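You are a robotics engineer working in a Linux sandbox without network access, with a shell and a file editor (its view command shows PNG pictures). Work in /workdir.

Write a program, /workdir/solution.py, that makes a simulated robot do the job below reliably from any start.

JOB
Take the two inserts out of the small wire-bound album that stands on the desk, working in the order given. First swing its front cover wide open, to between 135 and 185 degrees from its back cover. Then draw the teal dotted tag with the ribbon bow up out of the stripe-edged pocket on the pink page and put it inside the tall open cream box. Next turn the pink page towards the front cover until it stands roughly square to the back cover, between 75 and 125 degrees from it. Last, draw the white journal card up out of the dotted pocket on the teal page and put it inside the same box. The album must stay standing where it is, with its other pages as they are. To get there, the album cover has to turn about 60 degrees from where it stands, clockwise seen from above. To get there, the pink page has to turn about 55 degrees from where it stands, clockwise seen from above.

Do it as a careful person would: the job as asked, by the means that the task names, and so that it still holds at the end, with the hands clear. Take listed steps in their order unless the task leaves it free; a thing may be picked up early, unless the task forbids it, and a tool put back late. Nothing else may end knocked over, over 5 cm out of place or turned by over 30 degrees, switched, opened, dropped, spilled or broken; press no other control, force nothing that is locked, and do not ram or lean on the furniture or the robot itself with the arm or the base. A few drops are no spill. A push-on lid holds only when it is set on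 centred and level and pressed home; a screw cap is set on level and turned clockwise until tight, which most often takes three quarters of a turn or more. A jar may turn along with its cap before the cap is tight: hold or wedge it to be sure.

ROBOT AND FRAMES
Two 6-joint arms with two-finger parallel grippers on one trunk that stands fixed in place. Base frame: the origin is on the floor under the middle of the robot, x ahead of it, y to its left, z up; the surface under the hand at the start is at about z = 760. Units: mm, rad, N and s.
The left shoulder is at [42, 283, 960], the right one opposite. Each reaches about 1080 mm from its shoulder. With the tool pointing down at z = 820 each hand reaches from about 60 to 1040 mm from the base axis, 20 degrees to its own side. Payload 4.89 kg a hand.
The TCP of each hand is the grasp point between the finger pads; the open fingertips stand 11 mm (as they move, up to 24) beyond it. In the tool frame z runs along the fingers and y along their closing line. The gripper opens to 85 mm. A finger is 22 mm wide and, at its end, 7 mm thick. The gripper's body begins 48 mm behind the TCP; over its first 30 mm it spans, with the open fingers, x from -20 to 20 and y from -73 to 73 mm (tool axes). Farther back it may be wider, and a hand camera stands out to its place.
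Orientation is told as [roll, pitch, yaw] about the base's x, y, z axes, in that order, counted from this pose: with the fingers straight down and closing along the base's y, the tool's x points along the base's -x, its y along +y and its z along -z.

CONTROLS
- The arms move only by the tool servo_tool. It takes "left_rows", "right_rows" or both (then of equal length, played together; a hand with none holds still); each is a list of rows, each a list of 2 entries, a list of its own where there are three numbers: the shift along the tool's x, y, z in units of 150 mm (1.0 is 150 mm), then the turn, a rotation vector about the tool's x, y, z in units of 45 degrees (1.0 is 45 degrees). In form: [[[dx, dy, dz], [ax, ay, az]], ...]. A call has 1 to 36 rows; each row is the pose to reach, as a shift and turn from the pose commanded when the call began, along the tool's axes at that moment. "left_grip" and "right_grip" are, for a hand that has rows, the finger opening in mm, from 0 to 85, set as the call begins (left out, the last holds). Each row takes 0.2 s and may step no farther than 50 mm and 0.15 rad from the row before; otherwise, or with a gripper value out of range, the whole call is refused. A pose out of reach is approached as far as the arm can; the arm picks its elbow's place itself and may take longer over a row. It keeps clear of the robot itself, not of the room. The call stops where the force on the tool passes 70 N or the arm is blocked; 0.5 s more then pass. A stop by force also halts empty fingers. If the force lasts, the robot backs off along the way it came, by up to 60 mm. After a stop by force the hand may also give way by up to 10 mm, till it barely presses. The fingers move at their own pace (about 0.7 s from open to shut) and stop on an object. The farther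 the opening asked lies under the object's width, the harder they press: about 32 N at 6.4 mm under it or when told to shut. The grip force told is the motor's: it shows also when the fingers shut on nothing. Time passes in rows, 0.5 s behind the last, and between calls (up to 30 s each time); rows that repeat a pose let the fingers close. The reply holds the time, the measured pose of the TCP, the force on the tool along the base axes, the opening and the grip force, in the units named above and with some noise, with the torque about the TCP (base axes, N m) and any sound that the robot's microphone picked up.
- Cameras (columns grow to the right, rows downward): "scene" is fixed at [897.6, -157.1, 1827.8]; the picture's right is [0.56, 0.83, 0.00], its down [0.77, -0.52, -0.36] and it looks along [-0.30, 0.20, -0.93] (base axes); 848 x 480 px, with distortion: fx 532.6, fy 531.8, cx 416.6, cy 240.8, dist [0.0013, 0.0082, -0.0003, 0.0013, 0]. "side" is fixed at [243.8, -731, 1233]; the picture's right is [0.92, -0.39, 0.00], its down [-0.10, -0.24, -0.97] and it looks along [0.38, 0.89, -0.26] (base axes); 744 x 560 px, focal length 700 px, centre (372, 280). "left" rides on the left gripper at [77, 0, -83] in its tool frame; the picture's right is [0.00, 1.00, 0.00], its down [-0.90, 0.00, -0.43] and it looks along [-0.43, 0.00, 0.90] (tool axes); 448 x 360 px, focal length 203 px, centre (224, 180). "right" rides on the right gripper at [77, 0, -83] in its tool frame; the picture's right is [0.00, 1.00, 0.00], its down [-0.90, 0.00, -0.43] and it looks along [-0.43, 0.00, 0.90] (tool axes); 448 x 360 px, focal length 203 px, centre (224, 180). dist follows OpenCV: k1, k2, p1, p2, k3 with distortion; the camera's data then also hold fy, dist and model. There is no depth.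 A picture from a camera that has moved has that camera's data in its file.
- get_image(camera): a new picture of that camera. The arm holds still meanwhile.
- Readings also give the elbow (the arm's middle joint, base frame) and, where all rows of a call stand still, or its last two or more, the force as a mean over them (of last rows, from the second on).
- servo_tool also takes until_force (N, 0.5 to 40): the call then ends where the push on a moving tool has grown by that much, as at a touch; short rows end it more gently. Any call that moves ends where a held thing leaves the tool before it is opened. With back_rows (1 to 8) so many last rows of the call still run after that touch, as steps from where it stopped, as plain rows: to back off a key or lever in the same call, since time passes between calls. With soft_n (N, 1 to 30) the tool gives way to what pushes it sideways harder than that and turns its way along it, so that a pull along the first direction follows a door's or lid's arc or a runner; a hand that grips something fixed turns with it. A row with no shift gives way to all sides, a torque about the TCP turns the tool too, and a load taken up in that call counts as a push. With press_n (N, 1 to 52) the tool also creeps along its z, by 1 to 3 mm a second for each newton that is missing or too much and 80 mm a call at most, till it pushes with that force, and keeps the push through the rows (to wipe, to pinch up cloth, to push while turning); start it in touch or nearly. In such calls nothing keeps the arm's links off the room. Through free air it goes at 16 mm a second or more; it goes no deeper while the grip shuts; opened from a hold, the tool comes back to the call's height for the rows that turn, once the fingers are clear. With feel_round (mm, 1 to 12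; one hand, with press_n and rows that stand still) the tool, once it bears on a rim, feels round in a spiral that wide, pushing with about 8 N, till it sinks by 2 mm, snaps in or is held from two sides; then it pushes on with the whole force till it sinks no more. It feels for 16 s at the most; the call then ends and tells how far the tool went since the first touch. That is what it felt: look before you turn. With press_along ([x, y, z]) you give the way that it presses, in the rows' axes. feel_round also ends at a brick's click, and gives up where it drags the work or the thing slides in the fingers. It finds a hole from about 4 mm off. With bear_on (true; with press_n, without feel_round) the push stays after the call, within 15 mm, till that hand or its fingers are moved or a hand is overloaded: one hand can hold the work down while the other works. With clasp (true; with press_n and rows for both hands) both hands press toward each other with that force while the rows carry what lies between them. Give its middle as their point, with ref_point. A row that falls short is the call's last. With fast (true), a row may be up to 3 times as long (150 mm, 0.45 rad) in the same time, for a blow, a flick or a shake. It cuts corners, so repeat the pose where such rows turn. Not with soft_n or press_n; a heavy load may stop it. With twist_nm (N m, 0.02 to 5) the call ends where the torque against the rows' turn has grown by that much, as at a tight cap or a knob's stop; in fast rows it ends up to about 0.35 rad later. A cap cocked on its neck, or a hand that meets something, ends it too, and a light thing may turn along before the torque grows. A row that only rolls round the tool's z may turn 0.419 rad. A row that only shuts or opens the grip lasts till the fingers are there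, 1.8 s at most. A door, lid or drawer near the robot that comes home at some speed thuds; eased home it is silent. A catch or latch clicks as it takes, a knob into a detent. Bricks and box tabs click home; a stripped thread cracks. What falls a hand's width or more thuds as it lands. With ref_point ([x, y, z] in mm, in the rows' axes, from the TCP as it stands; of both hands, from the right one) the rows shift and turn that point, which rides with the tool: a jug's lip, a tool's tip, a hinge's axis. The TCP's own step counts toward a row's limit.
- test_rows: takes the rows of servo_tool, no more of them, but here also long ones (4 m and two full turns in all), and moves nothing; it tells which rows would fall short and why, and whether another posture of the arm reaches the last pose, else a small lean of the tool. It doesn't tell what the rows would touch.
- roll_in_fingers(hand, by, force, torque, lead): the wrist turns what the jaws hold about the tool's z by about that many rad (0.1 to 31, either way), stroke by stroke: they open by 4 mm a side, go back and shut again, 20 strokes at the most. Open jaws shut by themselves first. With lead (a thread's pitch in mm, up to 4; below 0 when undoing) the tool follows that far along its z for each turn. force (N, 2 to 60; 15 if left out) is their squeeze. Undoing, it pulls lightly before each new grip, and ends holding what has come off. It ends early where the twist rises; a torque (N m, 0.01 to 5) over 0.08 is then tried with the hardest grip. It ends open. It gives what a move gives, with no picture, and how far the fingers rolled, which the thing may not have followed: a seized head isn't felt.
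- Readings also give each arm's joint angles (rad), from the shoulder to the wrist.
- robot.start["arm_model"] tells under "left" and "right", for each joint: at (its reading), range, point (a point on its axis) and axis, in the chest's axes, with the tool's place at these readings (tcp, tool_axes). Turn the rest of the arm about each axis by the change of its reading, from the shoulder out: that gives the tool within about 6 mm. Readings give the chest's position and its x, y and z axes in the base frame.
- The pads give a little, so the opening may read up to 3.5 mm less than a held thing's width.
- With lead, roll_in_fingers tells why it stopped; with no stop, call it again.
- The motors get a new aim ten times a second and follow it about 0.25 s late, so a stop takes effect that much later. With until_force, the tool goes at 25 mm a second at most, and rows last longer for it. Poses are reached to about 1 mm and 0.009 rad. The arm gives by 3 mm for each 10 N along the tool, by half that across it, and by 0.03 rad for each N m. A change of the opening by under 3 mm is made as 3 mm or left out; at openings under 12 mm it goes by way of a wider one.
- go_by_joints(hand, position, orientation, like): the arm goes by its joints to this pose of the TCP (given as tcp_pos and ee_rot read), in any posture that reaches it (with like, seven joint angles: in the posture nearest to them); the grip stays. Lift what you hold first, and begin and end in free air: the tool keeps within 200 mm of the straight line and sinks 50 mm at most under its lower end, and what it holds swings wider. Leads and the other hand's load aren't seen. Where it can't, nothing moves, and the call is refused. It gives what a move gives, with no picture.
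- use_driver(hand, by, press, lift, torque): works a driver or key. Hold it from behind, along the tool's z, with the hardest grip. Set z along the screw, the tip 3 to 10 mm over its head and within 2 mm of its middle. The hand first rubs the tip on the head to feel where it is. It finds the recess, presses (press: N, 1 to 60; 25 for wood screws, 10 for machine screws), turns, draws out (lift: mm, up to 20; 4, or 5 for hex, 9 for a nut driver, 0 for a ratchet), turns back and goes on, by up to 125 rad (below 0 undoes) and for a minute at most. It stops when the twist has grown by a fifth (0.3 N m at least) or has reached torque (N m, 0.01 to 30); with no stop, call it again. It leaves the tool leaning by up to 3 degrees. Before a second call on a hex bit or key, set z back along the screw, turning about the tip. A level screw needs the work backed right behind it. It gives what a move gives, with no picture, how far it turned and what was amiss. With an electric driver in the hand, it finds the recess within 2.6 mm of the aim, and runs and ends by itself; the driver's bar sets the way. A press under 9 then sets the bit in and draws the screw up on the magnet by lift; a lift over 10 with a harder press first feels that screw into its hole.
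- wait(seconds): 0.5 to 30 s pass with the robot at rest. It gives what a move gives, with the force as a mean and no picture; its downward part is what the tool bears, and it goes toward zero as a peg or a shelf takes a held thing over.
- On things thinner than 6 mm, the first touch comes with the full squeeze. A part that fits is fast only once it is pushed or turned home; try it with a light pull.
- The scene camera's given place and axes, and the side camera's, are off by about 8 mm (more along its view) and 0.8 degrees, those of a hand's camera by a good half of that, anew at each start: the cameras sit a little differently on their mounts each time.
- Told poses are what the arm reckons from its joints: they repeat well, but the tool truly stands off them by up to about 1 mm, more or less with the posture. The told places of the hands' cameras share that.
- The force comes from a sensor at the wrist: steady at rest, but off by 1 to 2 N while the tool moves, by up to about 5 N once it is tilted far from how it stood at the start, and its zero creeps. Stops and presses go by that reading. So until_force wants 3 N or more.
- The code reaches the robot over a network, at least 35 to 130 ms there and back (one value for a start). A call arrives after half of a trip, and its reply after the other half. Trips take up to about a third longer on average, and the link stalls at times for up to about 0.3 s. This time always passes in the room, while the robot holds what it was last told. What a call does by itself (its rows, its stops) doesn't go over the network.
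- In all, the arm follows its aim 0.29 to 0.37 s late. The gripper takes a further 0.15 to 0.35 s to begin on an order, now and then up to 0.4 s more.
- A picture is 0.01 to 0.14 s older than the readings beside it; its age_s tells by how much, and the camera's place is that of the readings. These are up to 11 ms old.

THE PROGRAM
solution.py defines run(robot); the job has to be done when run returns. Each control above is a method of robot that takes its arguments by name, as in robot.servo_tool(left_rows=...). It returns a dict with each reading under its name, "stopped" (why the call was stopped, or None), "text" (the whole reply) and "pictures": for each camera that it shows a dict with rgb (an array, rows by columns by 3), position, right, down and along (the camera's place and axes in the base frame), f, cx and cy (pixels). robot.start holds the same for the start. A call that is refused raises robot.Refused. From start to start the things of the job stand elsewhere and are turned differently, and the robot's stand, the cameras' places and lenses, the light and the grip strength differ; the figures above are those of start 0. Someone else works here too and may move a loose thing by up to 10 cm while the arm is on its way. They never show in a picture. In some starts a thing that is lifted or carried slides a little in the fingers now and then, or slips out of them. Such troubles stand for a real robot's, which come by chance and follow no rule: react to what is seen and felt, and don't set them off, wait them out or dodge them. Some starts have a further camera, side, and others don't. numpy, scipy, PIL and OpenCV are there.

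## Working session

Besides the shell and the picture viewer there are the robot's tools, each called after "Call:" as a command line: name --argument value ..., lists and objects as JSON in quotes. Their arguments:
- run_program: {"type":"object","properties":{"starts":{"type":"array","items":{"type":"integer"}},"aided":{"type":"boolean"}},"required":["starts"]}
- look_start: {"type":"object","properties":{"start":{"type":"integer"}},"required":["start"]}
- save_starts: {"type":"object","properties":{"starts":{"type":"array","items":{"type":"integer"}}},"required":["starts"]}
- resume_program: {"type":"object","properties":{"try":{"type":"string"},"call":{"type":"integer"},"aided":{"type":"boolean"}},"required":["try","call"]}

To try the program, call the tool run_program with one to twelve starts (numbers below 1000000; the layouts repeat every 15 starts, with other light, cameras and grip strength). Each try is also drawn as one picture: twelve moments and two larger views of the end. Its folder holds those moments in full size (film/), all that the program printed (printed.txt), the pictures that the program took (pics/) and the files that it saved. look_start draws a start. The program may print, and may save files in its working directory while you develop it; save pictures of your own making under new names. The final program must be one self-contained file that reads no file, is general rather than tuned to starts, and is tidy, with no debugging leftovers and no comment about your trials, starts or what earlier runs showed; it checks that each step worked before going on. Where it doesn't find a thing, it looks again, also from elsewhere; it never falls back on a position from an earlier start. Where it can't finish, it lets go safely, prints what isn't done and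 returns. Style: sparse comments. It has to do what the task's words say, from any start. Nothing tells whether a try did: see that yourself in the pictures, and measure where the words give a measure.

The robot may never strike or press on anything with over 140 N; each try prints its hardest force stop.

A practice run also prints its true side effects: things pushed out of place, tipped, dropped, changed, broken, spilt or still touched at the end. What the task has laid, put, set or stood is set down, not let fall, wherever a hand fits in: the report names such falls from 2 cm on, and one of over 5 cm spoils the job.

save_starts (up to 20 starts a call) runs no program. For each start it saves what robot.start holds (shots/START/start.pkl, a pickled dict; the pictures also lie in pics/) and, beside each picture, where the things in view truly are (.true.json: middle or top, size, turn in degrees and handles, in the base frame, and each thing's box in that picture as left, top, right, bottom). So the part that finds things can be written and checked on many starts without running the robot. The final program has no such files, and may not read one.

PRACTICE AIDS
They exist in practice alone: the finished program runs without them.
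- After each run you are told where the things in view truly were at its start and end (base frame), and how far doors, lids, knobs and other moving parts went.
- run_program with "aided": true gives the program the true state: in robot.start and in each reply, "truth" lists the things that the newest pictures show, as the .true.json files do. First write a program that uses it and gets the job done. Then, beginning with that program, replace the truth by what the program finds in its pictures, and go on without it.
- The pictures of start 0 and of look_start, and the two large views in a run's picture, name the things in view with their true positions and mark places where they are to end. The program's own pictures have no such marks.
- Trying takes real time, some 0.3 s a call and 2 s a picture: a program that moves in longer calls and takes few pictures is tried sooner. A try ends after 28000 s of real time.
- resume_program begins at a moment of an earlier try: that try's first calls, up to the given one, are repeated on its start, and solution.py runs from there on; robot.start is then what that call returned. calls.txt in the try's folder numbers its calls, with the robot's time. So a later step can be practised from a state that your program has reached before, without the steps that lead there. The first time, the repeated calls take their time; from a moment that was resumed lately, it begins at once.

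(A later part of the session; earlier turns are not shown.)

View /workdir/pics/scenes0.png

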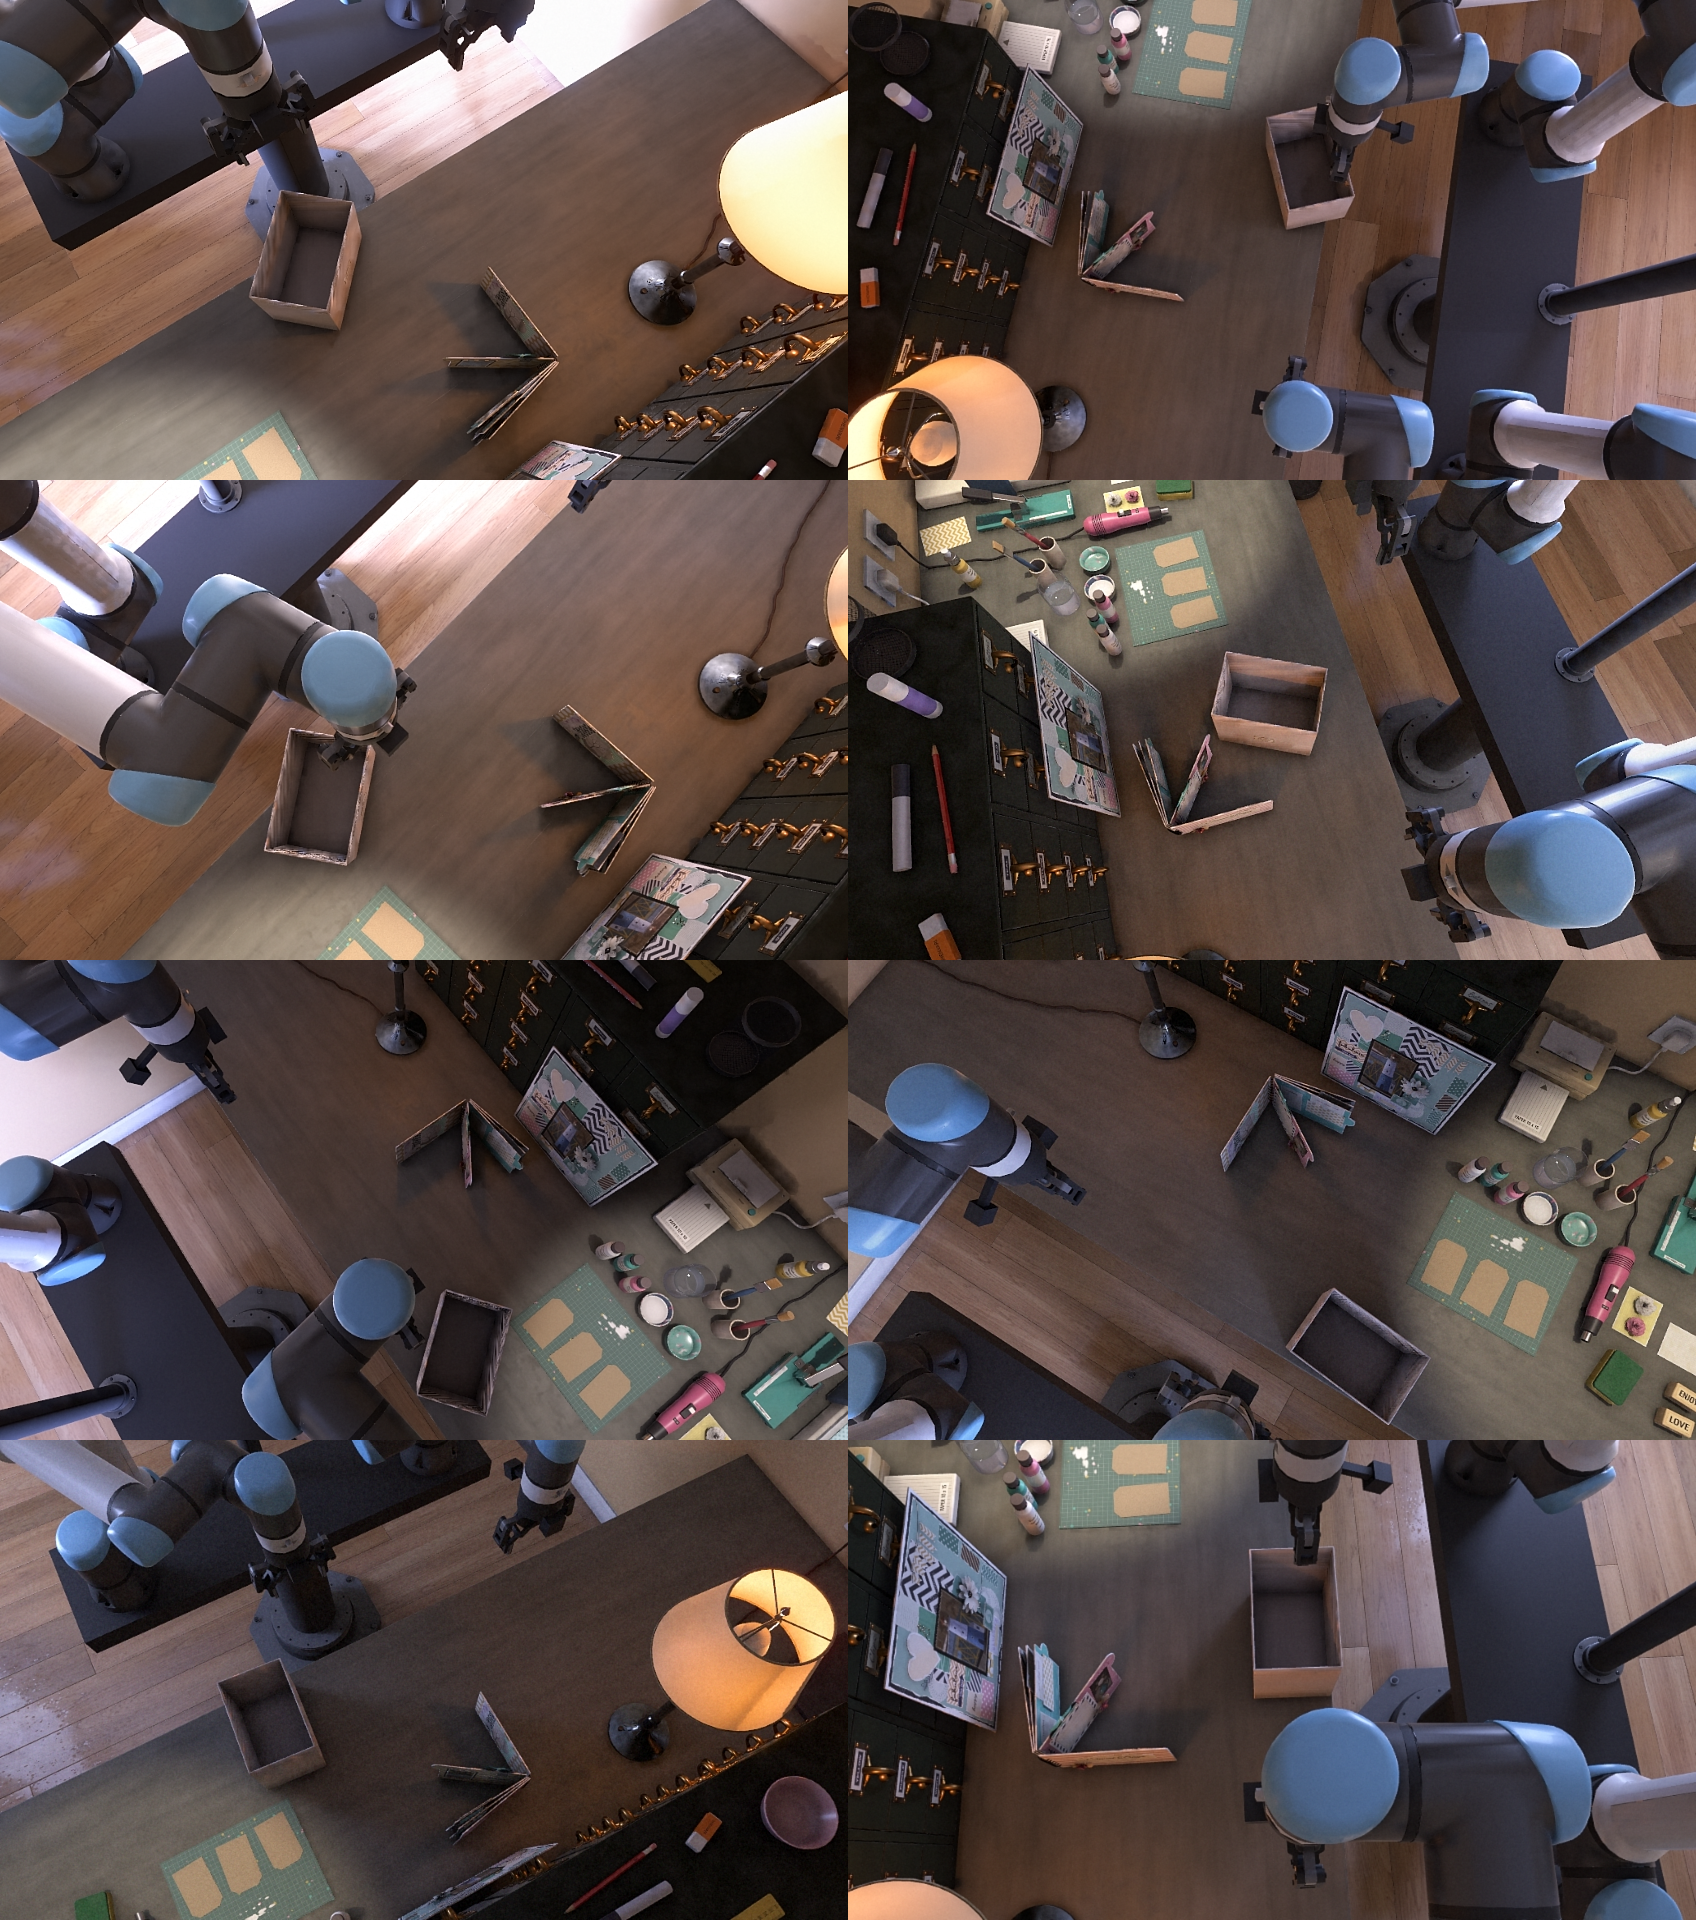

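View /workdir/pics/scenes1.png

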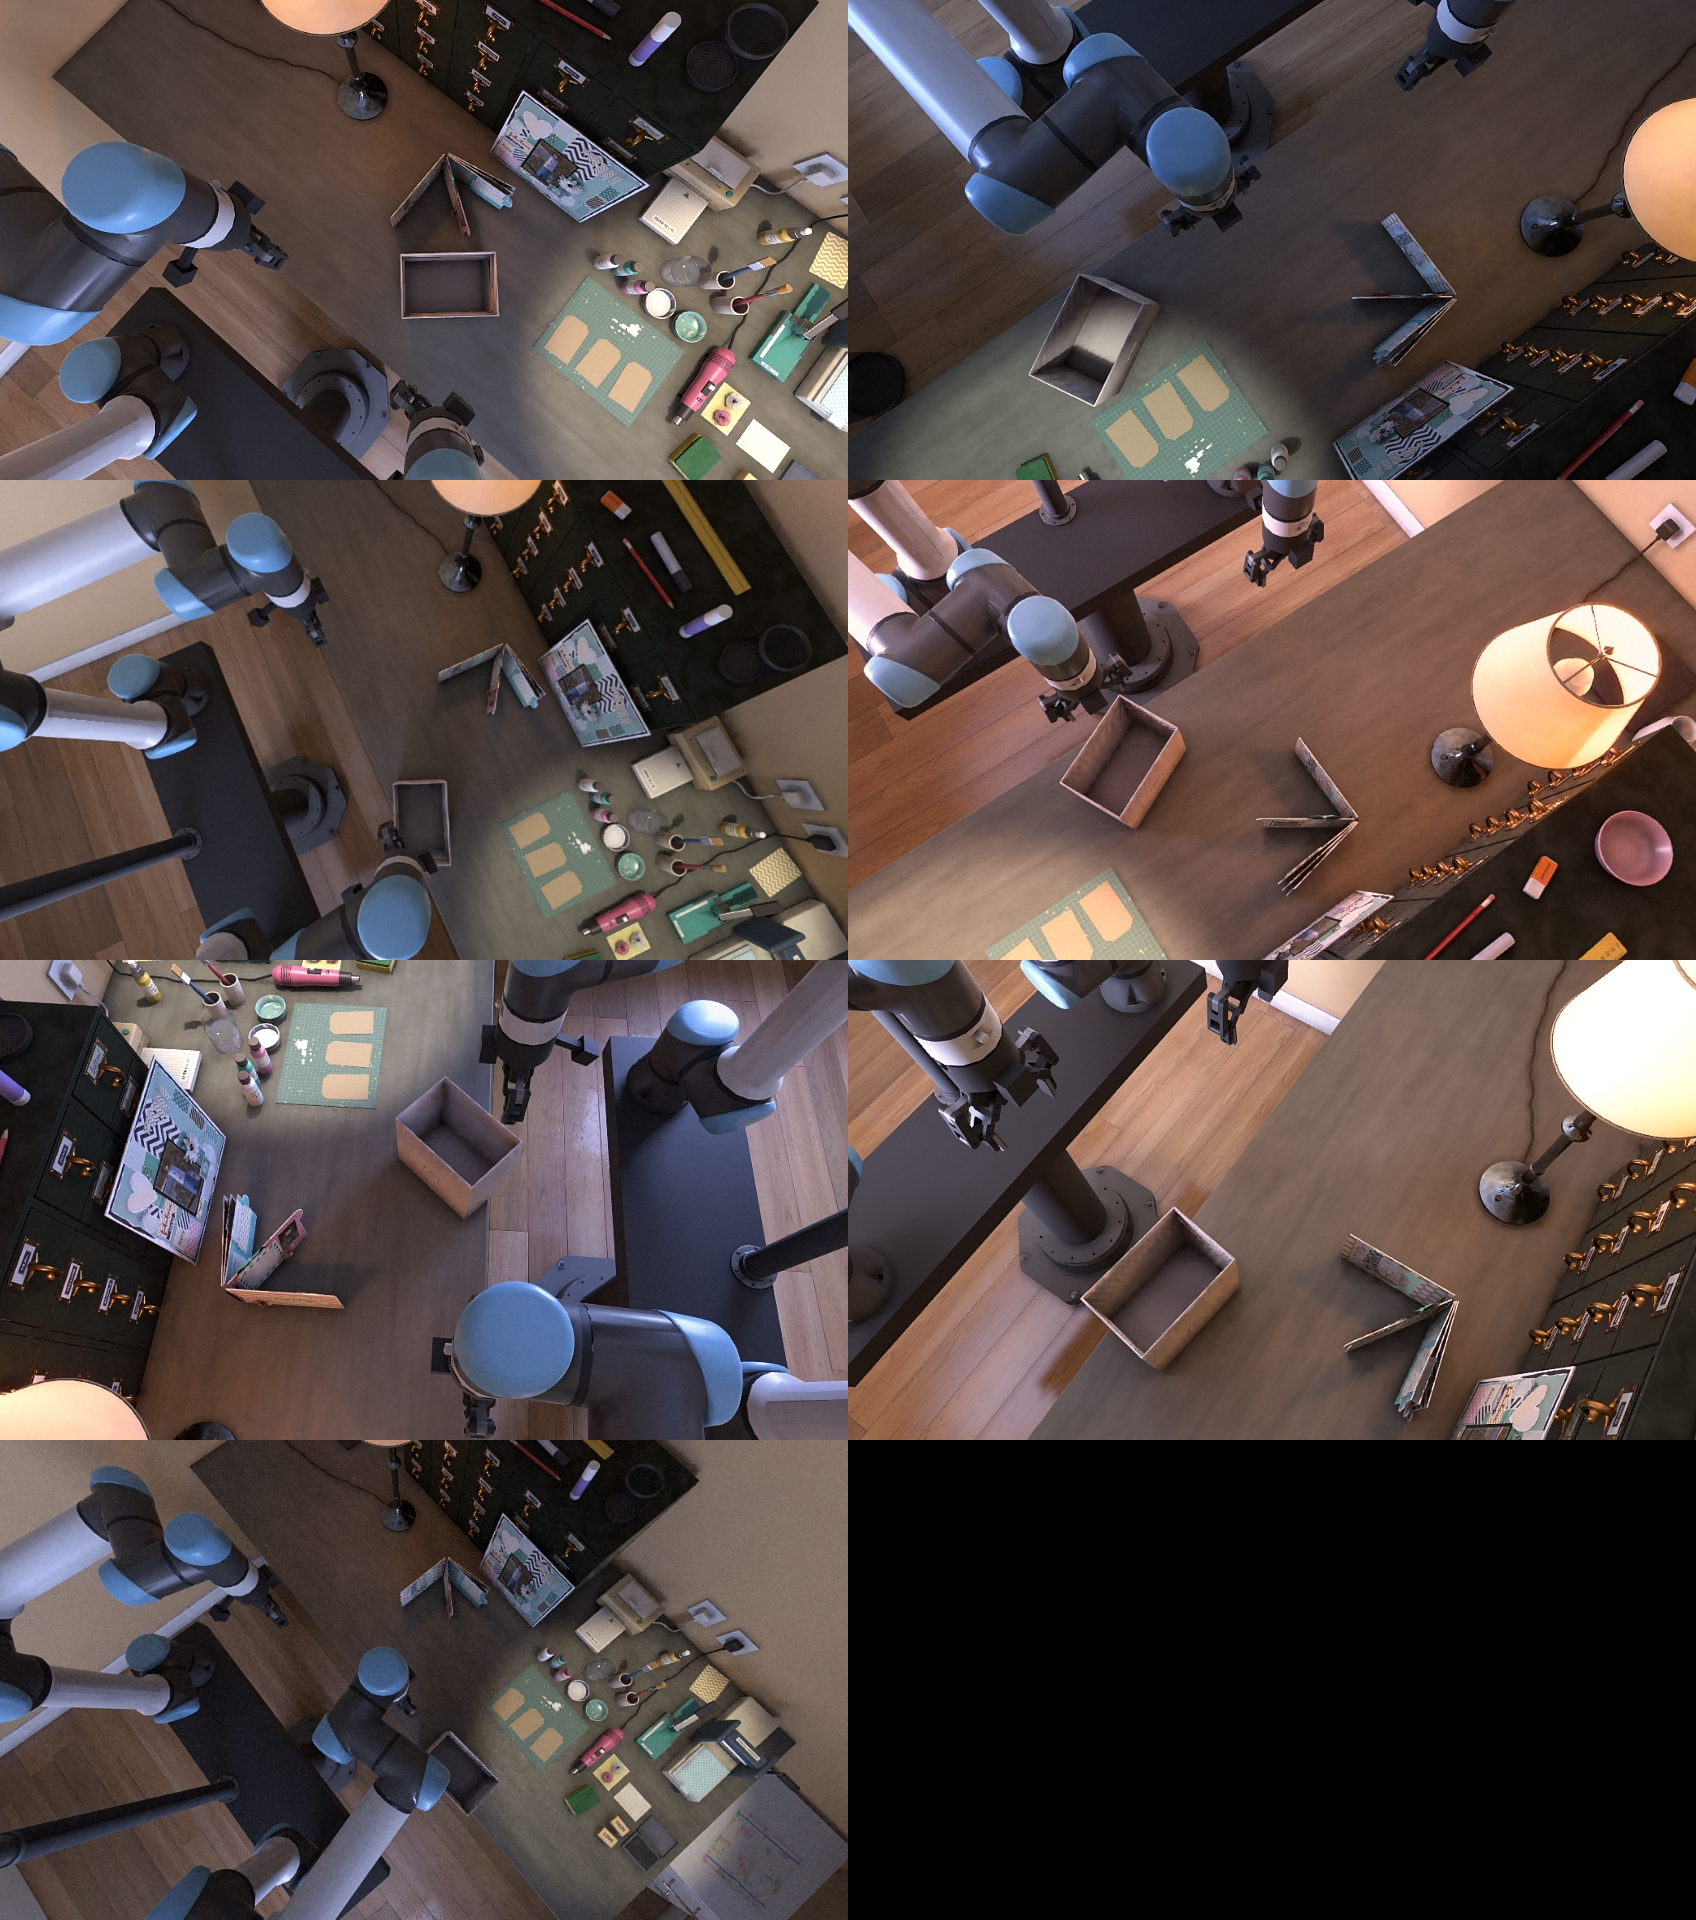

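```bash
cd /workdir; cat > truth_tab.py <<'E'
import pickle,json,glob,sys
for s in map(int,sys.argv[1:]):
    d=pickle.load(open(f'shots/{s}/start.pkl','rb'))
    print('==',s,d['left_tcp_pos'],d['right_tcp_pos'],d['chest position'],list(d['pictures']), d['pictures']['scene']['position'],d['pictures']['left']['f'],d['pictures']['left']['rgb'].shape)
    seen={}
    for f in glob.glob(f'shots/{s}/pics/*.true.json'):
        for t in json.load(open(f))['things']:
            seen[t['name']]=t
    for n in sorted(seen):
        t=dict(seen[n])
        for k in ('box','moves','axis','shut_open'): t.pop(k,None)
        print('  ',*t.values())
E
python3 truth_tab.py $(seq 0 14)
```

```text
== 0 [513.2, 226.1, 1212.4] [463.4, -97.5, 1188.0] [0.1, 0.1, 960.0] ['scene', 'right', 'left', 'side'] [ 897.6 -157.1 1827.8] 202.8 (360, 448, 3)
   album cover [826.0, 135.0, 822.0] [[733.0, 135.0, 865.0]] [928.0, 130.0, 822.0] 100.0
   dotted tag [890.0, 81.0, 840.0] [70.0, 3.0, 129.0] -125.0 0 [776.0, 904.0]
   journal card [937.0, 1.0, 848.0] [78.0, 1.0, 84.0] -86.0 0 [806.0, 890.0]
   photo box [521.0, -136.0, 848.0] [210.0, 140.0, 176.0] 136.0 0 [760.0, 936.0]
   pink page [875.0, 56.0, 820.0] [[820.0, -26.0, 865.0]] [928.0, 130.0, 822.0] 45.0
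== 1 [473.4, 300.6, 1188.7] [457.5, -126.9, 1196.3] [0.2, -0.0, 960.1] ['scene', 'right', 'left', 'side'] [ 511.5  254.2 2235.6] 202.8 (360, 448, 3)
   album cover [826.0, 135.0, 822.0] [[733.0, 135.0, 865.0]] [928.0, 130.0, 822.0] 100.0
   dotted tag [890.0, 81.0, 840.0] [70.0, 3.0, 129.0] -125.0 0 [776.0, 904.0]
   journal card [937.0, 1.0, 848.0] [78.0, 1.0, 84.0] -86.0 0 [806.0, 890.0]
   photo box [504.0, -192.0, 848.0] [210.0, 140.0, 176.0] 113.0 0 [760.0, 936.0]
   pink page [875.0, 56.0, 820.0] [[820.0, -26.0, 865.0]] [928.0, 130.0, 822.0] 45.0
== 2 [529.4, 306.0, 1183.3] [537.0, -160.1, 1176.9] [-0.0, 0.1, 959.9] ['scene', 'right', 'left', 'side'] [ 654.2 -208.7 1924.6] 202.8 (360, 448, 3)
   album cover [826.0, 135.0, 822.0] [[733.0, 135.0, 865.0]] [928.0, 130.0, 822.0] 100.0
   dotted tag [890.0, 80.0, 840.0] [70.0, 3.0, 129.0] -125.0 0 [776.0, 904.0]
   journal card [937.0, 1.0, 848.0] [78.0, 1.0, 84.0] -86.0 0 [806.0, 890.0]
   photo box [518.0, -291.0, 848.0] [210.0, 140.0, 176.0] 124.0 0 [760.0, 936.0]
   pink page [875.0, 55.0, 820.0] [[820.0, -26.0, 865.0]] [928.0, 130.0, 822.0] 45.0
== 3 [529.3, 313.8, 1182.0] [449.1, -152.7, 1233.8] [0.0, -0.1, 960.0] ['scene', 'right', 'left', 'side'] [ 717.7  273.2 1800.1] 202.8 (360, 448, 3)
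   album cover [776.0, 135.0, 822.0] [[683.0, 135.0, 865.0]] [878.0, 130.0, 822.0] 100.0
   dotted tag [840.0, 80.0, 840.0] [70.0, 3.0, 129.0] -125.0 0 [776.0, 904.0]
   journal card [887.0, 1.0, 848.0] [78.0, 1.0, 84.0] -86.0 0 [806.0, 890.0]
   lamp shade [900.0, 434.0, 1289.0] [900.0, 434.0, 1372.0] 0.0
   metal table lamp [900.0, 434.0, 1081.0] [140.0, 140.0, 643.0] -90.0 0 [760.0, 1403.0]
   photo box [626.0, -67.0, 848.0] [210.0, 140.0, 176.0] 155.0 0 [760.0, 936.0]
   pink page [825.0, 55.0, 820.0] [[770.0, -26.0, 865.0]] [878.0, 130.0, 822.0] 45.0
== 4 [498.6, 256.4, 1204.6] [520.2, -209.0, 1169.2] [0.0, -0.2, 959.9] ['scene', 'right', 'left', 'side'] [ 541.8 -254.3 1911.9] 202.8 (360, 448, 3)
   album cover [826.0, 85.0, 822.0] [[733.0, 85.0, 865.0]] [928.0, 80.0, 822.0] 100.0
   dotted tag [890.0, 30.0, 840.0] [70.0, 3.0, 129.0] -125.0 0 [776.0, 904.0]
   journal card [937.0, -49.0, 848.0] [78.0, 1.0, 84.0] -86.0 0 [806.0, 890.0]
   photo box [582.0, -358.0, 848.0] [210.0, 140.0, 176.0] 38.0 0 [760.0, 936.0]
   pink page [875.0, 5.0, 820.0] [[820.0, -76.0, 865.0]] [928.0, 80.0, 822.0] 45.0
== 5 [494.5, 264.2, 1161.3] [367.8, -123.2, 1248.7] [-0.2, -0.2, 960.1] ['scene', 'right', 'left', 'side'] [ 470.3 -118.8 1923.1] 202.8 (360, 448, 3)
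   album cover [826.0, 135.0, 822.0] [[733.0, 135.0, 865.0]] [928.0, 130.0, 822.0] 100.0
   dotted tag [890.0, 81.0, 840.0] [70.0, 3.0, 129.0] -125.0 0 [776.0, 904.0]
   journal card [937.0, 1.0, 848.0] [78.0, 1.0, 84.0] -86.0 0 [806.0, 890.0]
   photo box [521.0, -288.0, 848.0] [210.0, 140.0, 176.0] 85.0 0 [760.0, 936.0]
   pink page [875.0, 56.0, 820.0] [[820.0, -26.0, 865.0]] [928.0, 130.0, 822.0] 45.0
== 6 [587.1, 331.7, 1187.6] [468.7, -72.7, 1183.0] [-0.1, 0.1, 959.9] ['scene', 'right', 'left', 'side'] [1058.2 -163.  2197.7] 202.8 (360, 448, 3)
   album cover [826.0, 185.0, 822.0] [[733.0, 185.0, 865.0]] [928.0, 180.0, 822.0] 100.0
   dotted tag [890.0, 130.0, 840.0] [70.0, 3.0, 129.0] -125.0 0 [776.0, 904.0]
   journal card [937.0, 51.0, 848.0] [78.0, 1.0, 84.0] -86.0 0 [806.0, 890.0]
   lamp shade [950.0, 484.0, 1289.0] [950.0, 484.0, 1372.0] 0.0
   photo box [574.0, -240.0, 848.0] [210.0, 140.0, 176.0] -4.0 0 [760.0, 936.0]
   pink page [875.0, 105.0, 820.0] [[820.0, 24.0, 865.0]] [928.0, 180.0, 822.0] 45.0
== 7 [494.0, 265.1, 1223.4] [464.1, -96.1, 1152.3] [0.2, 0.1, 960.0] ['scene', 'right', 'left', 'side'] [ 546.8  311.7 1857.7] 202.8 (360, 448, 3)
   album cover [776.0, 135.0, 822.0] [[683.0, 135.0, 865.0]] [878.0, 130.0, 822.0] 100.0
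   dotted tag [840.0, 81.0, 840.0] [70.0, 3.0, 129.0] -125.0 0 [776.0, 904.0]
   journal card [887.0, 1.0, 848.0] [78.0, 1.0, 84.0] -86.0 0 [806.0, 890.0]
   lamp shade [900.0, 434.0, 1289.0] [900.0, 434.0, 1372.0] 0.0
   photo box [461.0, -75.0, 848.0] [210.0, 140.0, 176.0] 89.0 0 [760.0, 936.0]
   pink page [825.0, 56.0, 820.0] [[770.0, -26.0, 865.0]] [878.0, 130.0, 822.0] 45.0
== 8 [492.7, 267.1, 1218.1] [461.6, -110.6, 1187.8] [0.1, -0.2, 959.9] ['scene', 'right', 'left', 'side'] [ 579.2   18.1 1818.9] 202.8 (360, 448, 3)
   album cover [776.0, 185.0, 822.0] [[683.0, 185.0, 865.0]] [878.0, 180.0, 822.0] 100.0
   dotted tag [840.0, 131.0, 840.0] [70.0, 3.0, 129.0] -125.0 0 [776.0, 904.0]
   journal card [887.0, 51.0, 848.0] [78.0, 1.0, 84.0] -86.0 0 [806.0, 890.0]
   photo box [640.0, -17.0, 848.0] [210.0, 140.0, 176.0] -49.0 0 [760.0, 936.0]
   pink page [825.0, 106.0, 820.0] [[770.0, 24.0, 865.0]] [878.0, 180.0, 822.0] 45.0
== 9 [530.8, 181.0, 1183.1] [519.3, -211.4, 1208.8] [-0.1, -0.1, 960.1] ['scene', 'right', 'left', 'side'] [ 682.2 -233.1 2001.8] 202.8 (360, 448, 3)
   album cover [776.0, 85.0, 822.0] [[683.0, 85.0, 865.0]] [878.0, 80.0, 822.0] 100.0
   dotted tag [840.0, 30.0, 840.0] [70.0, 3.0, 129.0] -125.0 0 [776.0, 904.0]
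   journal card [887.0, -49.0, 848.0] [78.0, 1.0, 84.0] -86.0 0 [806.0, 890.0]
   lamp shade [900.0, 384.0, 1289.0] [900.0, 384.0, 1372.0] 0.0
   photo box [534.0, -546.0, 848.0] [210.0, 140.0, 176.0] 120.0 0 [760.0, 936.0]
   pink page [825.0, 5.0, 820.0] [[770.0, -76.0, 865.0]] [878.0, 80.0, 822.0] 45.0
== 10 [534.0, 291.6, 1155.3] [516.4, -218.2, 1218.2] [-0.2, 0.0, 960.0] ['scene', 'right', 'left', 'side'] [ 592.9  -81.9 1916.7] 202.8 (360, 448, 3)
   album cover [876.0, 135.0, 822.0] [[783.0, 135.0, 865.0]] [978.0, 130.0, 822.0] 100.0
   dotted tag [940.0, 80.0, 840.0] [70.0, 3.0, 129.0] -125.0 0 [776.0, 904.0]
   journal card [987.0, 1.0, 848.0] [78.0, 1.0, 84.0] -86.0 0 [806.0, 890.0]
   photo box [557.0, -216.0, 848.0] [210.0, 140.0, 176.0] 68.0 0 [760.0, 936.0]
   pink page [925.0, 55.0, 820.0] [[870.0, -26.0, 865.0]] [978.0, 130.0, 822.0] 45.0
== 11 [512.7, 226.1, 1178.6] [535.6, -165.3, 1167.9] [0.1, 0.1, 960.1] ['scene', 'right', 'left', 'side'] [ 960.7 -147.8 2186. ] 202.8 (360, 448, 3)
   album cover [826.0, 135.0, 822.0] [[733.0, 135.0, 865.0]] [928.0, 130.0, 822.0] 100.0
   dotted tag [890.0, 81.0, 840.0] [70.0, 3.0, 129.0] -125.0 0 [776.0, 904.0]
   journal card [937.0, 1.0, 848.0] [78.0, 1.0, 84.0] -86.0 0 [806.0, 890.0]
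   photo box [566.0, -188.0, 848.0] [210.0, 140.0, 176.0] 115.0 0 [760.0, 936.0]
   pink page [875.0, 56.0, 820.0] [[820.0, -26.0, 865.0]] [928.0, 130.0, 822.0] 45.0
== 12 [494.5, 263.5, 1191.7] [457.1, -128.1, 1180.3] [-0.1, 0.1, 960.2] ['scene', 'right', 'left', 'side'] [ 556.7  317.  1847.1] 202.8 (360, 448, 3)
   album cover [826.0, 135.0, 822.0] [[733.0, 135.0, 865.0]] [928.0, 130.0, 822.0] 100.0
   dotted tag [890.0, 81.0, 840.0] [70.0, 3.0, 129.0] -125.0 0 [776.0, 904.0]
   journal card [937.0, 1.0, 848.0] [78.0, 1.0, 84.0] -86.0 0 [806.0, 890.0]
   photo box [520.0, -195.0, 848.0] [210.0, 140.0, 176.0] 138.0 0 [760.0, 936.0]
   pink page [875.0, 56.0, 820.0] [[820.0, -26.0, 865.0]] [928.0, 130.0, 822.0] 45.0
== 13 [512.9, 226.1, 1185.1] [380.4, -76.2, 1217.6] [-0.1, 0.2, 960.0] ['scene', 'right', 'left', 'side'] [ 833.7 -230.  1837. ] 202.8 (360, 448, 3)
   album cover [876.0, 135.0, 822.0] [[783.0, 135.0, 865.0]] [978.0, 130.0, 822.0] 100.0
   dotted tag [940.0, 80.0, 840.0] [70.0, 3.0, 129.0] -125.0 0 [776.0, 904.0]
   journal card [987.0, 1.0, 848.0] [78.0, 1.0, 84.0] -86.0 0 [806.0, 890.0]
   photo box [563.0, -116.0, 848.0] [210.0, 140.0, 176.0] 82.0 0 [760.0, 936.0]
   pink page [925.0, 55.0, 820.0] [[870.0, -26.0, 865.0]] [978.0, 130.0, 822.0] 45.0
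== 14 [442.1, 171.8, 1218.9] [536.8, -161.9, 1175.1] [-0.2, -0.0, 960.0] ['scene', 'right', 'left', 'side'] [ 508.6 -267.3 1977.9] 202.8 (360, 448, 3)
   album cover [876.0, 135.0, 822.0] [[783.0, 135.0, 865.0]] [978.0, 130.0, 822.0] 100.0
   dotted tag [940.0, 80.0, 840.0] [70.0, 3.0, 129.0] -125.0 0 [776.0, 904.0]
   journal card [987.0, 1.0, 848.0] [78.0, 1.0, 84.0] -86.0 0 [806.0, 890.0]
   photo box [540.0, -432.0, 848.0] [210.0, 140.0, 176.0] 95.0 0 [760.0, 936.0]
   pink page [925.0, 55.0, 820.0] [[870.0, -26.0, 865.0]] [978.0, 130.0, 822.0] 45.0
```

```bash
mkdir -p /workdir/dev; cd /workdir; cat > dev/base.py <<'E'
import numpy as np, cv2, pickle
from scipy.spatial.transform import Rotation as Rot
from scipy.optimize import least_squares

R0 = np.diag([-1.0, 1.0, -1.0])
UP = np.array([0.0, 0.0, 1.0])

def unit(v):
    v = np.asarray(v, float)
    return v / np.linalg.norm(v)

def heading(deg):
    a = np.radians(deg)
    return np.array([np.cos(a), np.sin(a), 0.0])

def rot(axis, deg):
    return Rot.from_rotvec(unit(axis) * np.radians(deg)).as_matrix()

def frame(z, y):
    z = unit(z); y = unit(y - z * np.dot(y, z))
    return np.column_stack([np.cross(y, z), y, z])

class Hand:
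    def __init__(self, bot, name):
        self.bot, self.name = bot, name
    @property
    def p(self): return np.array(self.bot.last[self.name + '_tcp_pos'], float)
    @property
    def R(self): return Rot.from_euler('xyz', self.bot.last[self.name + '_ee_rot']).as_matrix() @ R0
    @property
    def gap(self): return self.bot.last[self.name + '_finger_gap']
    @property
    def force(self): return np.array(self.bot.last[self.name + '_contact_force'], float)
    @property
    def q(self): return np.array(self.bot.last[self.name + '_joint angles'], float)
    def follow(self, poses, grip=None, **kw):
        for i in range(0, len(poses), 36):
            p0, Ra = self.p, self.R
            rows = [[(Ra.T @ (p - p0) / 150).tolist(), (Rot.from_matrix(Ra.T @ R).as_rotvec() / (np.pi / 4)).tolist()] for p, R in poses[i:i + 36]]
            args = {self.name + '_rows': rows}
            if grip is not None: args[self.name + '_grip'] = float(grip)
            r = self.bot.call('servo_tool', **args, **kw)
            if r['stopped']: return r['stopped']
    def line(self, p, R=None, step=40, turn=0.12, start=None):
        p0, Ra = start or (self.p, self.R)
        R = Ra if R is None else R
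        w = Rot.from_matrix(Ra.T @ R).as_rotvec()
        n = int(max(1, np.ceil(np.linalg.norm(p - p0) / step), np.ceil(np.linalg.norm(w) / turn)))
        return [(p0 + (p - p0) * k / n, Ra @ Rot.from_rotvec(w * k / n).as_matrix()) for k in range(1, n + 1)]
    def move(self, p, R=None, grip=None, step=40, turn=0.12, **kw):
        p = np.asarray(p, float)
        return self.follow(self.line(p, R, step, turn), grip, **kw)
    def grip(self, gap, n=5):
        return self.bot.call('servo_tool', **{self.name + '_rows': [[[0, 0, 0], [0, 0, 0]]] * n, self.name + '_grip': float(gap)})
    def show(self, tag=''):
        l = self.bot.last; n = self.name
        print(tag, n, 't', l['t'], 'p', l[n + '_tcp_pos'], 'rpy', l[n + '_ee_rot'], 'F', l[n + '_contact_force'], 'T', l[n + '_ft_torque'], 'gap', l[n + '_finger_gap'], l[n + '_gripper_force'], 'q', l[n + '_joint angles'], 'stop', l['stopped'])

class Bot:
    def __init__(self, robot):
        self.robot = robot; self.last = dict(robot.start); self.shots = []
        self.left = Hand(self, 'left'); self.right = Hand(self, 'right')
    def call(self, name, **kw):
        r = getattr(self.robot, name)(**kw)
        self.last.update(r)
        return r
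    def look(self, cam, tag=''):
        r = self.call('get_image', camera=cam)
        pic = r['pictures'][cam]
        self.shots.append(dict(tag=tag, cam=cam, pic=pic, state={k: v for k, v in self.last.items() if k not in ('pictures',)}))
        return pic
    def save(self):
        pickle.dump(self.shots, open('shots.pkl', 'wb'))

CAM_P = np.array([77.0, 0, -83.0])
CAM_R = np.column_stack([[0, 1, 0], unit([-0.902, 0, -0.431]), unit([-0.431, 0, 0.902])])

def cam_pose(pos, target, down):
    """Tool pose that puts the hand camera at pos, looking at target."""
    a = unit(np.asarray(target, float) - pos); d = unit(down - a * np.dot(down, a))
    R = np.column_stack([np.cross(d, a), d, a]) @ CAM_R.T
    return np.asarray(pos, float) - R @ CAM_P, R
E
cat > dev/e1.py <<'E'
def run(robot):
    b = Bot(robot)
    L, Rr = b.left, b.right
    print(robot.start.get('truth'))
    s = L.move([600, 226, 1100]); L.show(); print(b.last['text']); print(list(b.last['pictures']))
    L.grip(0); L.show(); b.look('left', 'shut')
    L.grip(30); L.show(); b.look('left', '30')
    L.grip(85); L.show()
    for pos, tgt in [((720, 100, 1100), (880, 80, 880)), ((760, 70, 1020), (880, 80, 860)), ((760, 20, 1020), (930, 0, 880))]:
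        p, R = cam_pose(np.array(pos, float), tgt, np.array([1.0, 0, 0]))
        print(p)
        if p[2] < 950: p[2] = 950
        L.move(p, R); L.show(); b.look('left')
    L.move([600, 300, 1100], R0)
    for pos, tgt in [((750, -100, 1100), (880, 30, 880)), ((780, -80, 1000), (935, 0, 880)), ((800, -40, 980), (935, 0, 880))]:
        p, R = cam_pose(np.array(pos, float), tgt, heading(30))
        print(p)
        if p[2] < 950: p[2] = 950
        Rr.move(p, R); Rr.show(); b.look('right')
    b.look('side'); b.look('scene')
    b.save()
E
cat dev/base.py dev/e1.py > solution.py
```

```text
(no output)
```

Call:
run_program --starts '[0]' --aided true

```text
start 0: the program ran to its end; ended at 24 s after 21 calls; force stops 0; side effects: none; picture: runs/002_start0/film.png
truly, at the start (base frame, mm): album cover middle [826.0, 135.0, 822.0], turned to 100.0 degrees (shut 0.0, open 194.0); dotted tag middle [890.0, 81.0, 840.0], turned -125.0 degrees; photo box middle [521.0, -136.0, 848.0], turned 136.0 degrees; pink page middle [875.0, 56.0, 820.0], turned to 45.0 degrees (shut 0.0, open 186.0); journal card middle [937.0, 1.0, 848.0], turned -86.0 degrees
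truly, at the end (base frame, mm): album cover middle [826.0, 135.0, 822.0], turned to 100.0 degrees (shut 0.0, open 194.0); dotted tag middle [890.0, 81.0, 840.0], turned -125.0 degrees; photo box middle [521.0, -136.0, 848.0], turned 136.0 degrees; pink page middle [875.0, 56.0, 820.0], turned to 45.0 degrees (shut 0.0, open 186.0); journal card middle [937.0, 1.0, 848.0], turned -86.0 degrees; teal page middle [937.0, 32.0, 823.0], turned to 6.8 degrees (shut 0.0, open 182.0); gold dotted page middle [945.0, 34.0, 826.0], turned to 3.2 degrees (shut 0.0, open 178.0); scrapbook album middle [945.0, 38.0, 822.0], turned -90.0 degrees; scrapbook layout middle [1055.0, -85.0, 913.0], turned -90.0 degrees; twine drawer middle [1221.0, 11.0, 908.0], slid to 0.0 (shut 0.0, open 240.0); clips drawer middle [1221.0, 11.0, 1009.0], slid to -0.0 (shut 0.0, open 240.0); tickets drawer middle [1221.0, 11.0, 808.0], slid to 0.0 (shut 0.0, open 240.0); gold drawer middle [1221.0, 11.0, 1109.0], slid to 0.0 (shut 0.0, open 240.0); pencil middle [1150.0, 80.0, 1194.0], turned -84.0 degrees; lid middle [996.0, -340.0, 856.0], turned -112.0 degrees; purple drawer middle [1221.0, 173.0, 908.0], slid to 0.0 (shut 0.0, open 240.0)
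truly, parts that move: album cover turns from 0 (shut) to 194 (open) degrees: 100 at the start, 100 to 100 on the way, 100 at the end; pink page turns from 0 (shut) to 186 (open) degrees: 45 at the start, 45 to 45 on the way, 45 at the end; lamp shade turns from 0 (shut) to 360 (open) degrees: 0 at the start, 0 to 0 on the way, 0 at the end; teal page turns from 0 (shut) to 182 (open) degrees: 6.8 at the start, 6.8 to 6.8 on the way, 6.8 at the end; gold dotted page turns from 0 (shut) to 178 (open) degrees: 3.2 at the start, 3.2 to 3.2 on the way, 3.2 at the end; lamp button slides from 0 (shut) to 4 (open) mm: -0 at the start, -0 to -0 on the way, -0 at the end; yellow drawer slides from 0 (shut) to 240 (open) mm: 0 at the start, 0 to 0 on the way, 0 at the end; clips drawer slides from 0 (shut) to 240 (open) mm: -0 at the start, -0 to -0 on the way, -0 at the end
]
left_ft_torque: [0.08, 0.0, -0.03]
left_finger_gap: 85.3
left_gripper_force: 0.1
left_joint angles: [0.11, 0.162, 0.0, 1.504, 1.662, 1.573, 0.11]
left_elbow: [127.9, 405.0, 1378.9]
right_tcp_pos: [463.4, -97.5, 1188.1]
right_ee_rot: [0.002, -0.002, 0.003]
right_contact_force: [-0.3, 0.3, 0.1]
right_ft_torque: [-0.02, -0.04, 0.0]
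right_finger_gap: 85.3
right_gripper_force: 0.1
right_joint angles: [0.412, 0.021, 0.0, 1.436, 1.459, 1.569, 0.408]
right_elbow: [65.0, -409.8, 1384.9]
left joints allow a turn about the tool's z of: [3.142, -2.793]
chest position: [0.1, 0.1, 960.0]
chest axes: [[1.0, 0.0, 0.0], [0.0, 1.0, 0.0], [0.0, 0.0, 1.0]]
[]
 left t 4.3 p [599.9, 225.7, 1099.7] rpy [0.002, 0.002, 0.0] F [-0.2, -0.3, 1.1] T [0.03, -0.03, 0.0] gap 0.0 25.6 q [0.11, 0.161, 0.0, 1.506, 1.665, 1.573, 0.11] stop None
 left t 6.8 p [599.8, 225.7, 1099.7] rpy [0.002, 0.002, 0.0] F [-0.2, -0.2, 0.5] T [0.02, -0.04, 0.0] gap 29.9 0.1 q [0.11, 0.161, 0.0, 1.506, 1.665, 1.573, 0.11] stop None
 left t 9.7 p [599.8, 225.7, 1099.7] rpy [0.002, 0.002, 0.0] F [-0.2, -0.6, 0.6] T [0.08, -0.04, -0.01] gap 85.3 0.1 q [0.11, 0.161, 0.0, 1.506, 1.665, 1.573, 0.11] stop None
[ 810.68918347   93.86392553 1032.50318087]
 left t 12.0 p [810.9, 94.1, 1032.6] rpy [-0.087, -0.18, 0.014] F [0.8, 0.5, 0.2] T [-0.13, 0.12, -0.05] gap 85.3 0.1 q [0.232, 0.689, 0.0, 0.976, 1.861, 1.529, 0.243] stop None
[851.74373684  74.13821836 953.78850629]
 left t 13.6 p [851.8, 73.5, 954.8] rpy [0.056, -0.199, -0.014] F [1.0, 1.2, -0.1] T [-0.19, 0.14, -0.04] gap 85.3 0.2 q [0.286, 0.883, 0.0, 0.829, 1.89, 1.677, 0.271] stop None
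[864.64075571  13.88720646 977.2104452 ]
 left t 15.1 p [864.5, 14.1, 976.8] rpy [-0.153, -0.426, 0.066] F [1.6, 1.6, 0.1] T [-0.22, 0.23, -0.15] gap 85.3 0.0 q [0.321, 0.838, 0.0, 0.974, 2.26, 1.583, 0.351] stop None
[ 824.12249747  -41.58545497 1037.45724424]
 right t 20.9 p [824.1, -41.5, 1037.9] rpy [0.217, -0.214, 0.475] F [-0.2, 1.0, -0.1] T [-0.12, -0.04, -0.03] gap 85.3 0.1 q [0.227, 0.794, 0.0, 0.787, 1.737, 1.307, -0.251] stop None
[874.76017405 -27.94726257 966.3990783 ]
 right t 22.6 p [874.9, -27.7, 966.1] rpy [-0.077, -0.52, 0.562] F [-1.2, 0.4, 0.2] T [-0.04, -0.16, -0.05] gap 85.3 0.1 q [0.283, 0.826, 0.0, 1.061, 2.409, 1.508, -0.243] stop None
[898.10738632   2.52340729 942.78843483]
 right t 24.0 p [897.6, 2.4, 950.1] rpy [-0.353, -0.45, 0.679] F [-0.5, -0.3, -0.2] T [0.07, -0.05, 0.05] gap 85.3 0.1 q [0.377, 0.963, 0.0, 0.86, 2.351, 1.78, -0.278] stop None
```

```bash
cd /workdir; ls -R runs/002_start0 | head -60; cat runs/002_start0/calls.txt; head -c 3000 runs/002_start0/printed.txt; cat > dev/mont.py <<'E'
import sys, glob
from PIL import Image, ImageDraw
def mont(files, out, cols=2, scale=2, crop=None):
    ims=[Image.open(f).convert('RGB') for f in files]
    if crop: ims=[i.crop(crop) for i in ims]
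    ims=[i.resize((int(i.width*scale),int(i.height*scale)),Image.LANCZOS) for i in ims]
    w=max(i.width for i in ims); h=max(i.height for i in ims)
    W=Image.new('RGB',(w*cols,h*((len(ims)+cols-1)//cols)))
    for k,(i,f) in enumerate(zip(ims,files)):
        ImageDraw.Draw(i).text((3,3),'/'.join(f.split('/')[-3::2]),fill=(255,255,0))
        W.paste(i,((k%cols)*w,(k//cols)*h))
    W.save(out)
if __name__=='__main__':
    mont(sys.argv[4:],sys.argv[1],int(sys.argv[2]),float(sys.argv[3]))
E
```

```text
runs/002_start0:
calls.txt
film
film.png
pics
printed.txt
shots.pkl
solution.py

runs/002_start0/film:
00_0s.png
01_7s.png
02_7s.png
03_12s.png
04_12s.png
05_18s.png
06_18s.png
07_24s.png
08_24s.png
09_24s.png
10_24s.png
11_24s.png

runs/002_start0/pics:
000_left.json
000_left.png
000_right.json
000_right.png
000_scene.json
000_scene.png
000_side.json
000_side.png
003_left.json
003_left.png
006_left.json
006_left.png
010_left.json
010_left.png
012_left.json
012_left.png
014_left.json
014_left.png
018_right.json
018_right.png
020_right.json
020_right.png
023_right.json
023_right.png
024_side.json
024_side.png
025_scene.json
025_scene.png
1 1.5 s servo_tool
2 4.3 s servo_tool
3 4.4 s get_image
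4 6.8 s servo_tool
5 6.9 s get_image
6 9.7 s servo_tool
7 12.0 s servo_tool
8 12.1 s get_image
9 13.6 s servo_tool
10 13.7 s get_image
11 15.1 s servo_tool
12 15.2 s get_image
13 18.1 s servo_tool
14 20.9 s servo_tool
15 21.0 s get_image
16 22.6 s servo_tool
17 22.6 s get_image
18 24.0 s servo_tool
19 24.1 s get_image
20 24.2 s get_image
21 24.3 s get_image
[{'name': 'album cover', 'centre': [826.0, 135.0, 822.0], 'handles': [[733.0, 135.0, 865.0]], 'moves': 'turns', 'axis': [0.0, 0.0, -1.0], 'pivot': [928.0, 130.0, 822.0], 'now': 100.0, 'shut_open': [0.0, 194.0]}, {'name': 'dotted tag', 'centre': [890.0, 81.0, 840.0], 'size': [70.0, 3.0, 129.0], 'yaw': -125.0, 'tilt': 0, 'foot_top_z': [776.0, 904.0]}, {'name': 'photo box', 'centre': [521.0, -136.0, 848.0], 'size': [210.0, 140.0, 176.0], 'yaw': 136.0, 'tilt': 0, 'foot_top_z': [760.0, 936.0]}, {'name': 'pink page', 'centre': [875.0, 56.0, 820.0], 'handles': [[820.0, -26.0, 865.0]], 'moves': 'turns', 'axis': [0.0, 0.0, -1.0], 'pivot': [928.0, 130.0, 822.0], 'now': 45.0, 'shut_open': [0.0, 186.0]}, {'name': 'journal card', 'centre': [937.0, 1.0, 848.0], 'size': [78.0, 1.0, 84.0], 'yaw': -86.0, 'tilt': 0, 'foot_top_z': [806.0, 890.0]}]
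 left t 1.5 p [599.9, 225.6, 1099.7] rpy [0.002, 0.004, 0.0] F [0.0, -0.7, 0.7] T [0.08, 0.0, -0.03] gap 85.3 0.1 q [0.11, 0.162, 0.0, 1.504, 1.662, 1.573, 0.11] stop None
t: 1.5
left_tcp_pos: [599.9, 225.6, 1099.7]
left_ee_rot: [0.002, 0.004, 0.0]
left_contact_force: [0.0, -0.7, 0.7]
left_ft_torque: [0.08, 0.0, -0.03]
left_finger_gap: 85.3
left_gripper_force: 0.1
left_joint angles: [0.11, 0.162, 0.0, 1.504, 1.662, 1.573, 0.11]
left_elbow: [127.9, 405.0, 1378.9]
right_tcp_pos: [463.4, -97.5, 1188.1]
right_ee_rot: [0.002, -0.002, 0.003]
right_contact_force: [-0.3, 0.3, 0.1]
right_ft_torque: [-0.02, -0.04, 0.0]
right_finger_gap: 85.3
right_gripper_force: 0.1
right_joint angles: [0.412, 0.021, 0.0, 1.436, 1.459, 1.569, 0.408]
right_elbow: [65.0, -409.8, 1384.9]
left joints allow a turn about the tool's z of: [3.142, -2.793]
chest position: [0.1, 0.1, 960.0]
chest axes: [[1.0, 0.0, 0.0], [0.0, 1.0, 0.0], [0.0, 0.0, 1.0]]
[]
 left t 4.3 p [599.9, 225.7, 1099.7] rpy [0.002, 0.002, 0.0] F [-0.2, -0.3, 1.1] T [0.03, -0.03, 0.0] gap 0.0 25.6 q [0.11, 0.161, 0.0, 1.506, 1.665, 1.573, 0.11] stop None
 left t 6.8 p [599.8, 225.7, 1099.7] rpy [0.002, 0.002, 0.0] F [-0.2, -0.2, 0.5] T [0.02, -0.04, 0.0] gap 29.9 0.1 q [0.11, 0.161, 0.0, 1.506, 1.665, 1.573, 0.11] stop None
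 left t 9.7 p [599.8, 225.7, 1099.7] rpy [0.002, 0.002, 0.0] F [-0.2, -0.6, 0.6] T [0.08, -0.04, -0.01] gap 85.3 0.1 q [0.11, 0.161, 0.0, 1.506, 1.665, 1.573, 0.11] stop None
[ 810.68918347   93.86392553 1032.50318087]
 left t 12.0 p [810.9, 94.1, 1032.6] rpy [-0.087, -0.18, 0.014] F [0.8, 0.5, 0.2] T [-0.13, 0.12, -0.05] gap 85.3 0.1 q [0.232, 0.689, 0.0, 0.976, 1.861, 1.529, 0.243] stop None
[851.74373684  74.13821836 953.78850629]
 left t 13.6 p [851.8, 73.5, 954.8] rpy [0.056, -0.199, -0.014] F [1.0, 1.2, -0.1] T [-0.19, 0.14, -0.04] gap 85.3 0.2 q [0.286, 0.883, 0.0, 0.829, 1.89, 1.677, 0.271] stop None
[864.64075571  13.88720646 977.2104452 ]
 left t 15.1 p [864.5, 14.1, 976.8] rpy [-0.153, -0.426, 0.066] F [1.6, 1.6, 0.1] T [-0.22, 0.23, -0.15] gap 85.3 0.0 q [0.321, 0.838, 0.0, 0.974, 2.26, 1.583, 0.351] stop None
[ 824.12249747  -41.58545497 1037.45724424]
 
```

```bash
cd /workdir; P=runs/002_start0/pics; python3 dev/mont.py pics/m.png 2 2 $P/003_left.png $P/010_left.png $P/012_left.png $P/014_left.png; python3 dev/mont.py pics/m2.png 2 2 $P/018_right.png $P/020_right.png $P/023_right.png $P/006_left.png
```

```text
(no output)
```

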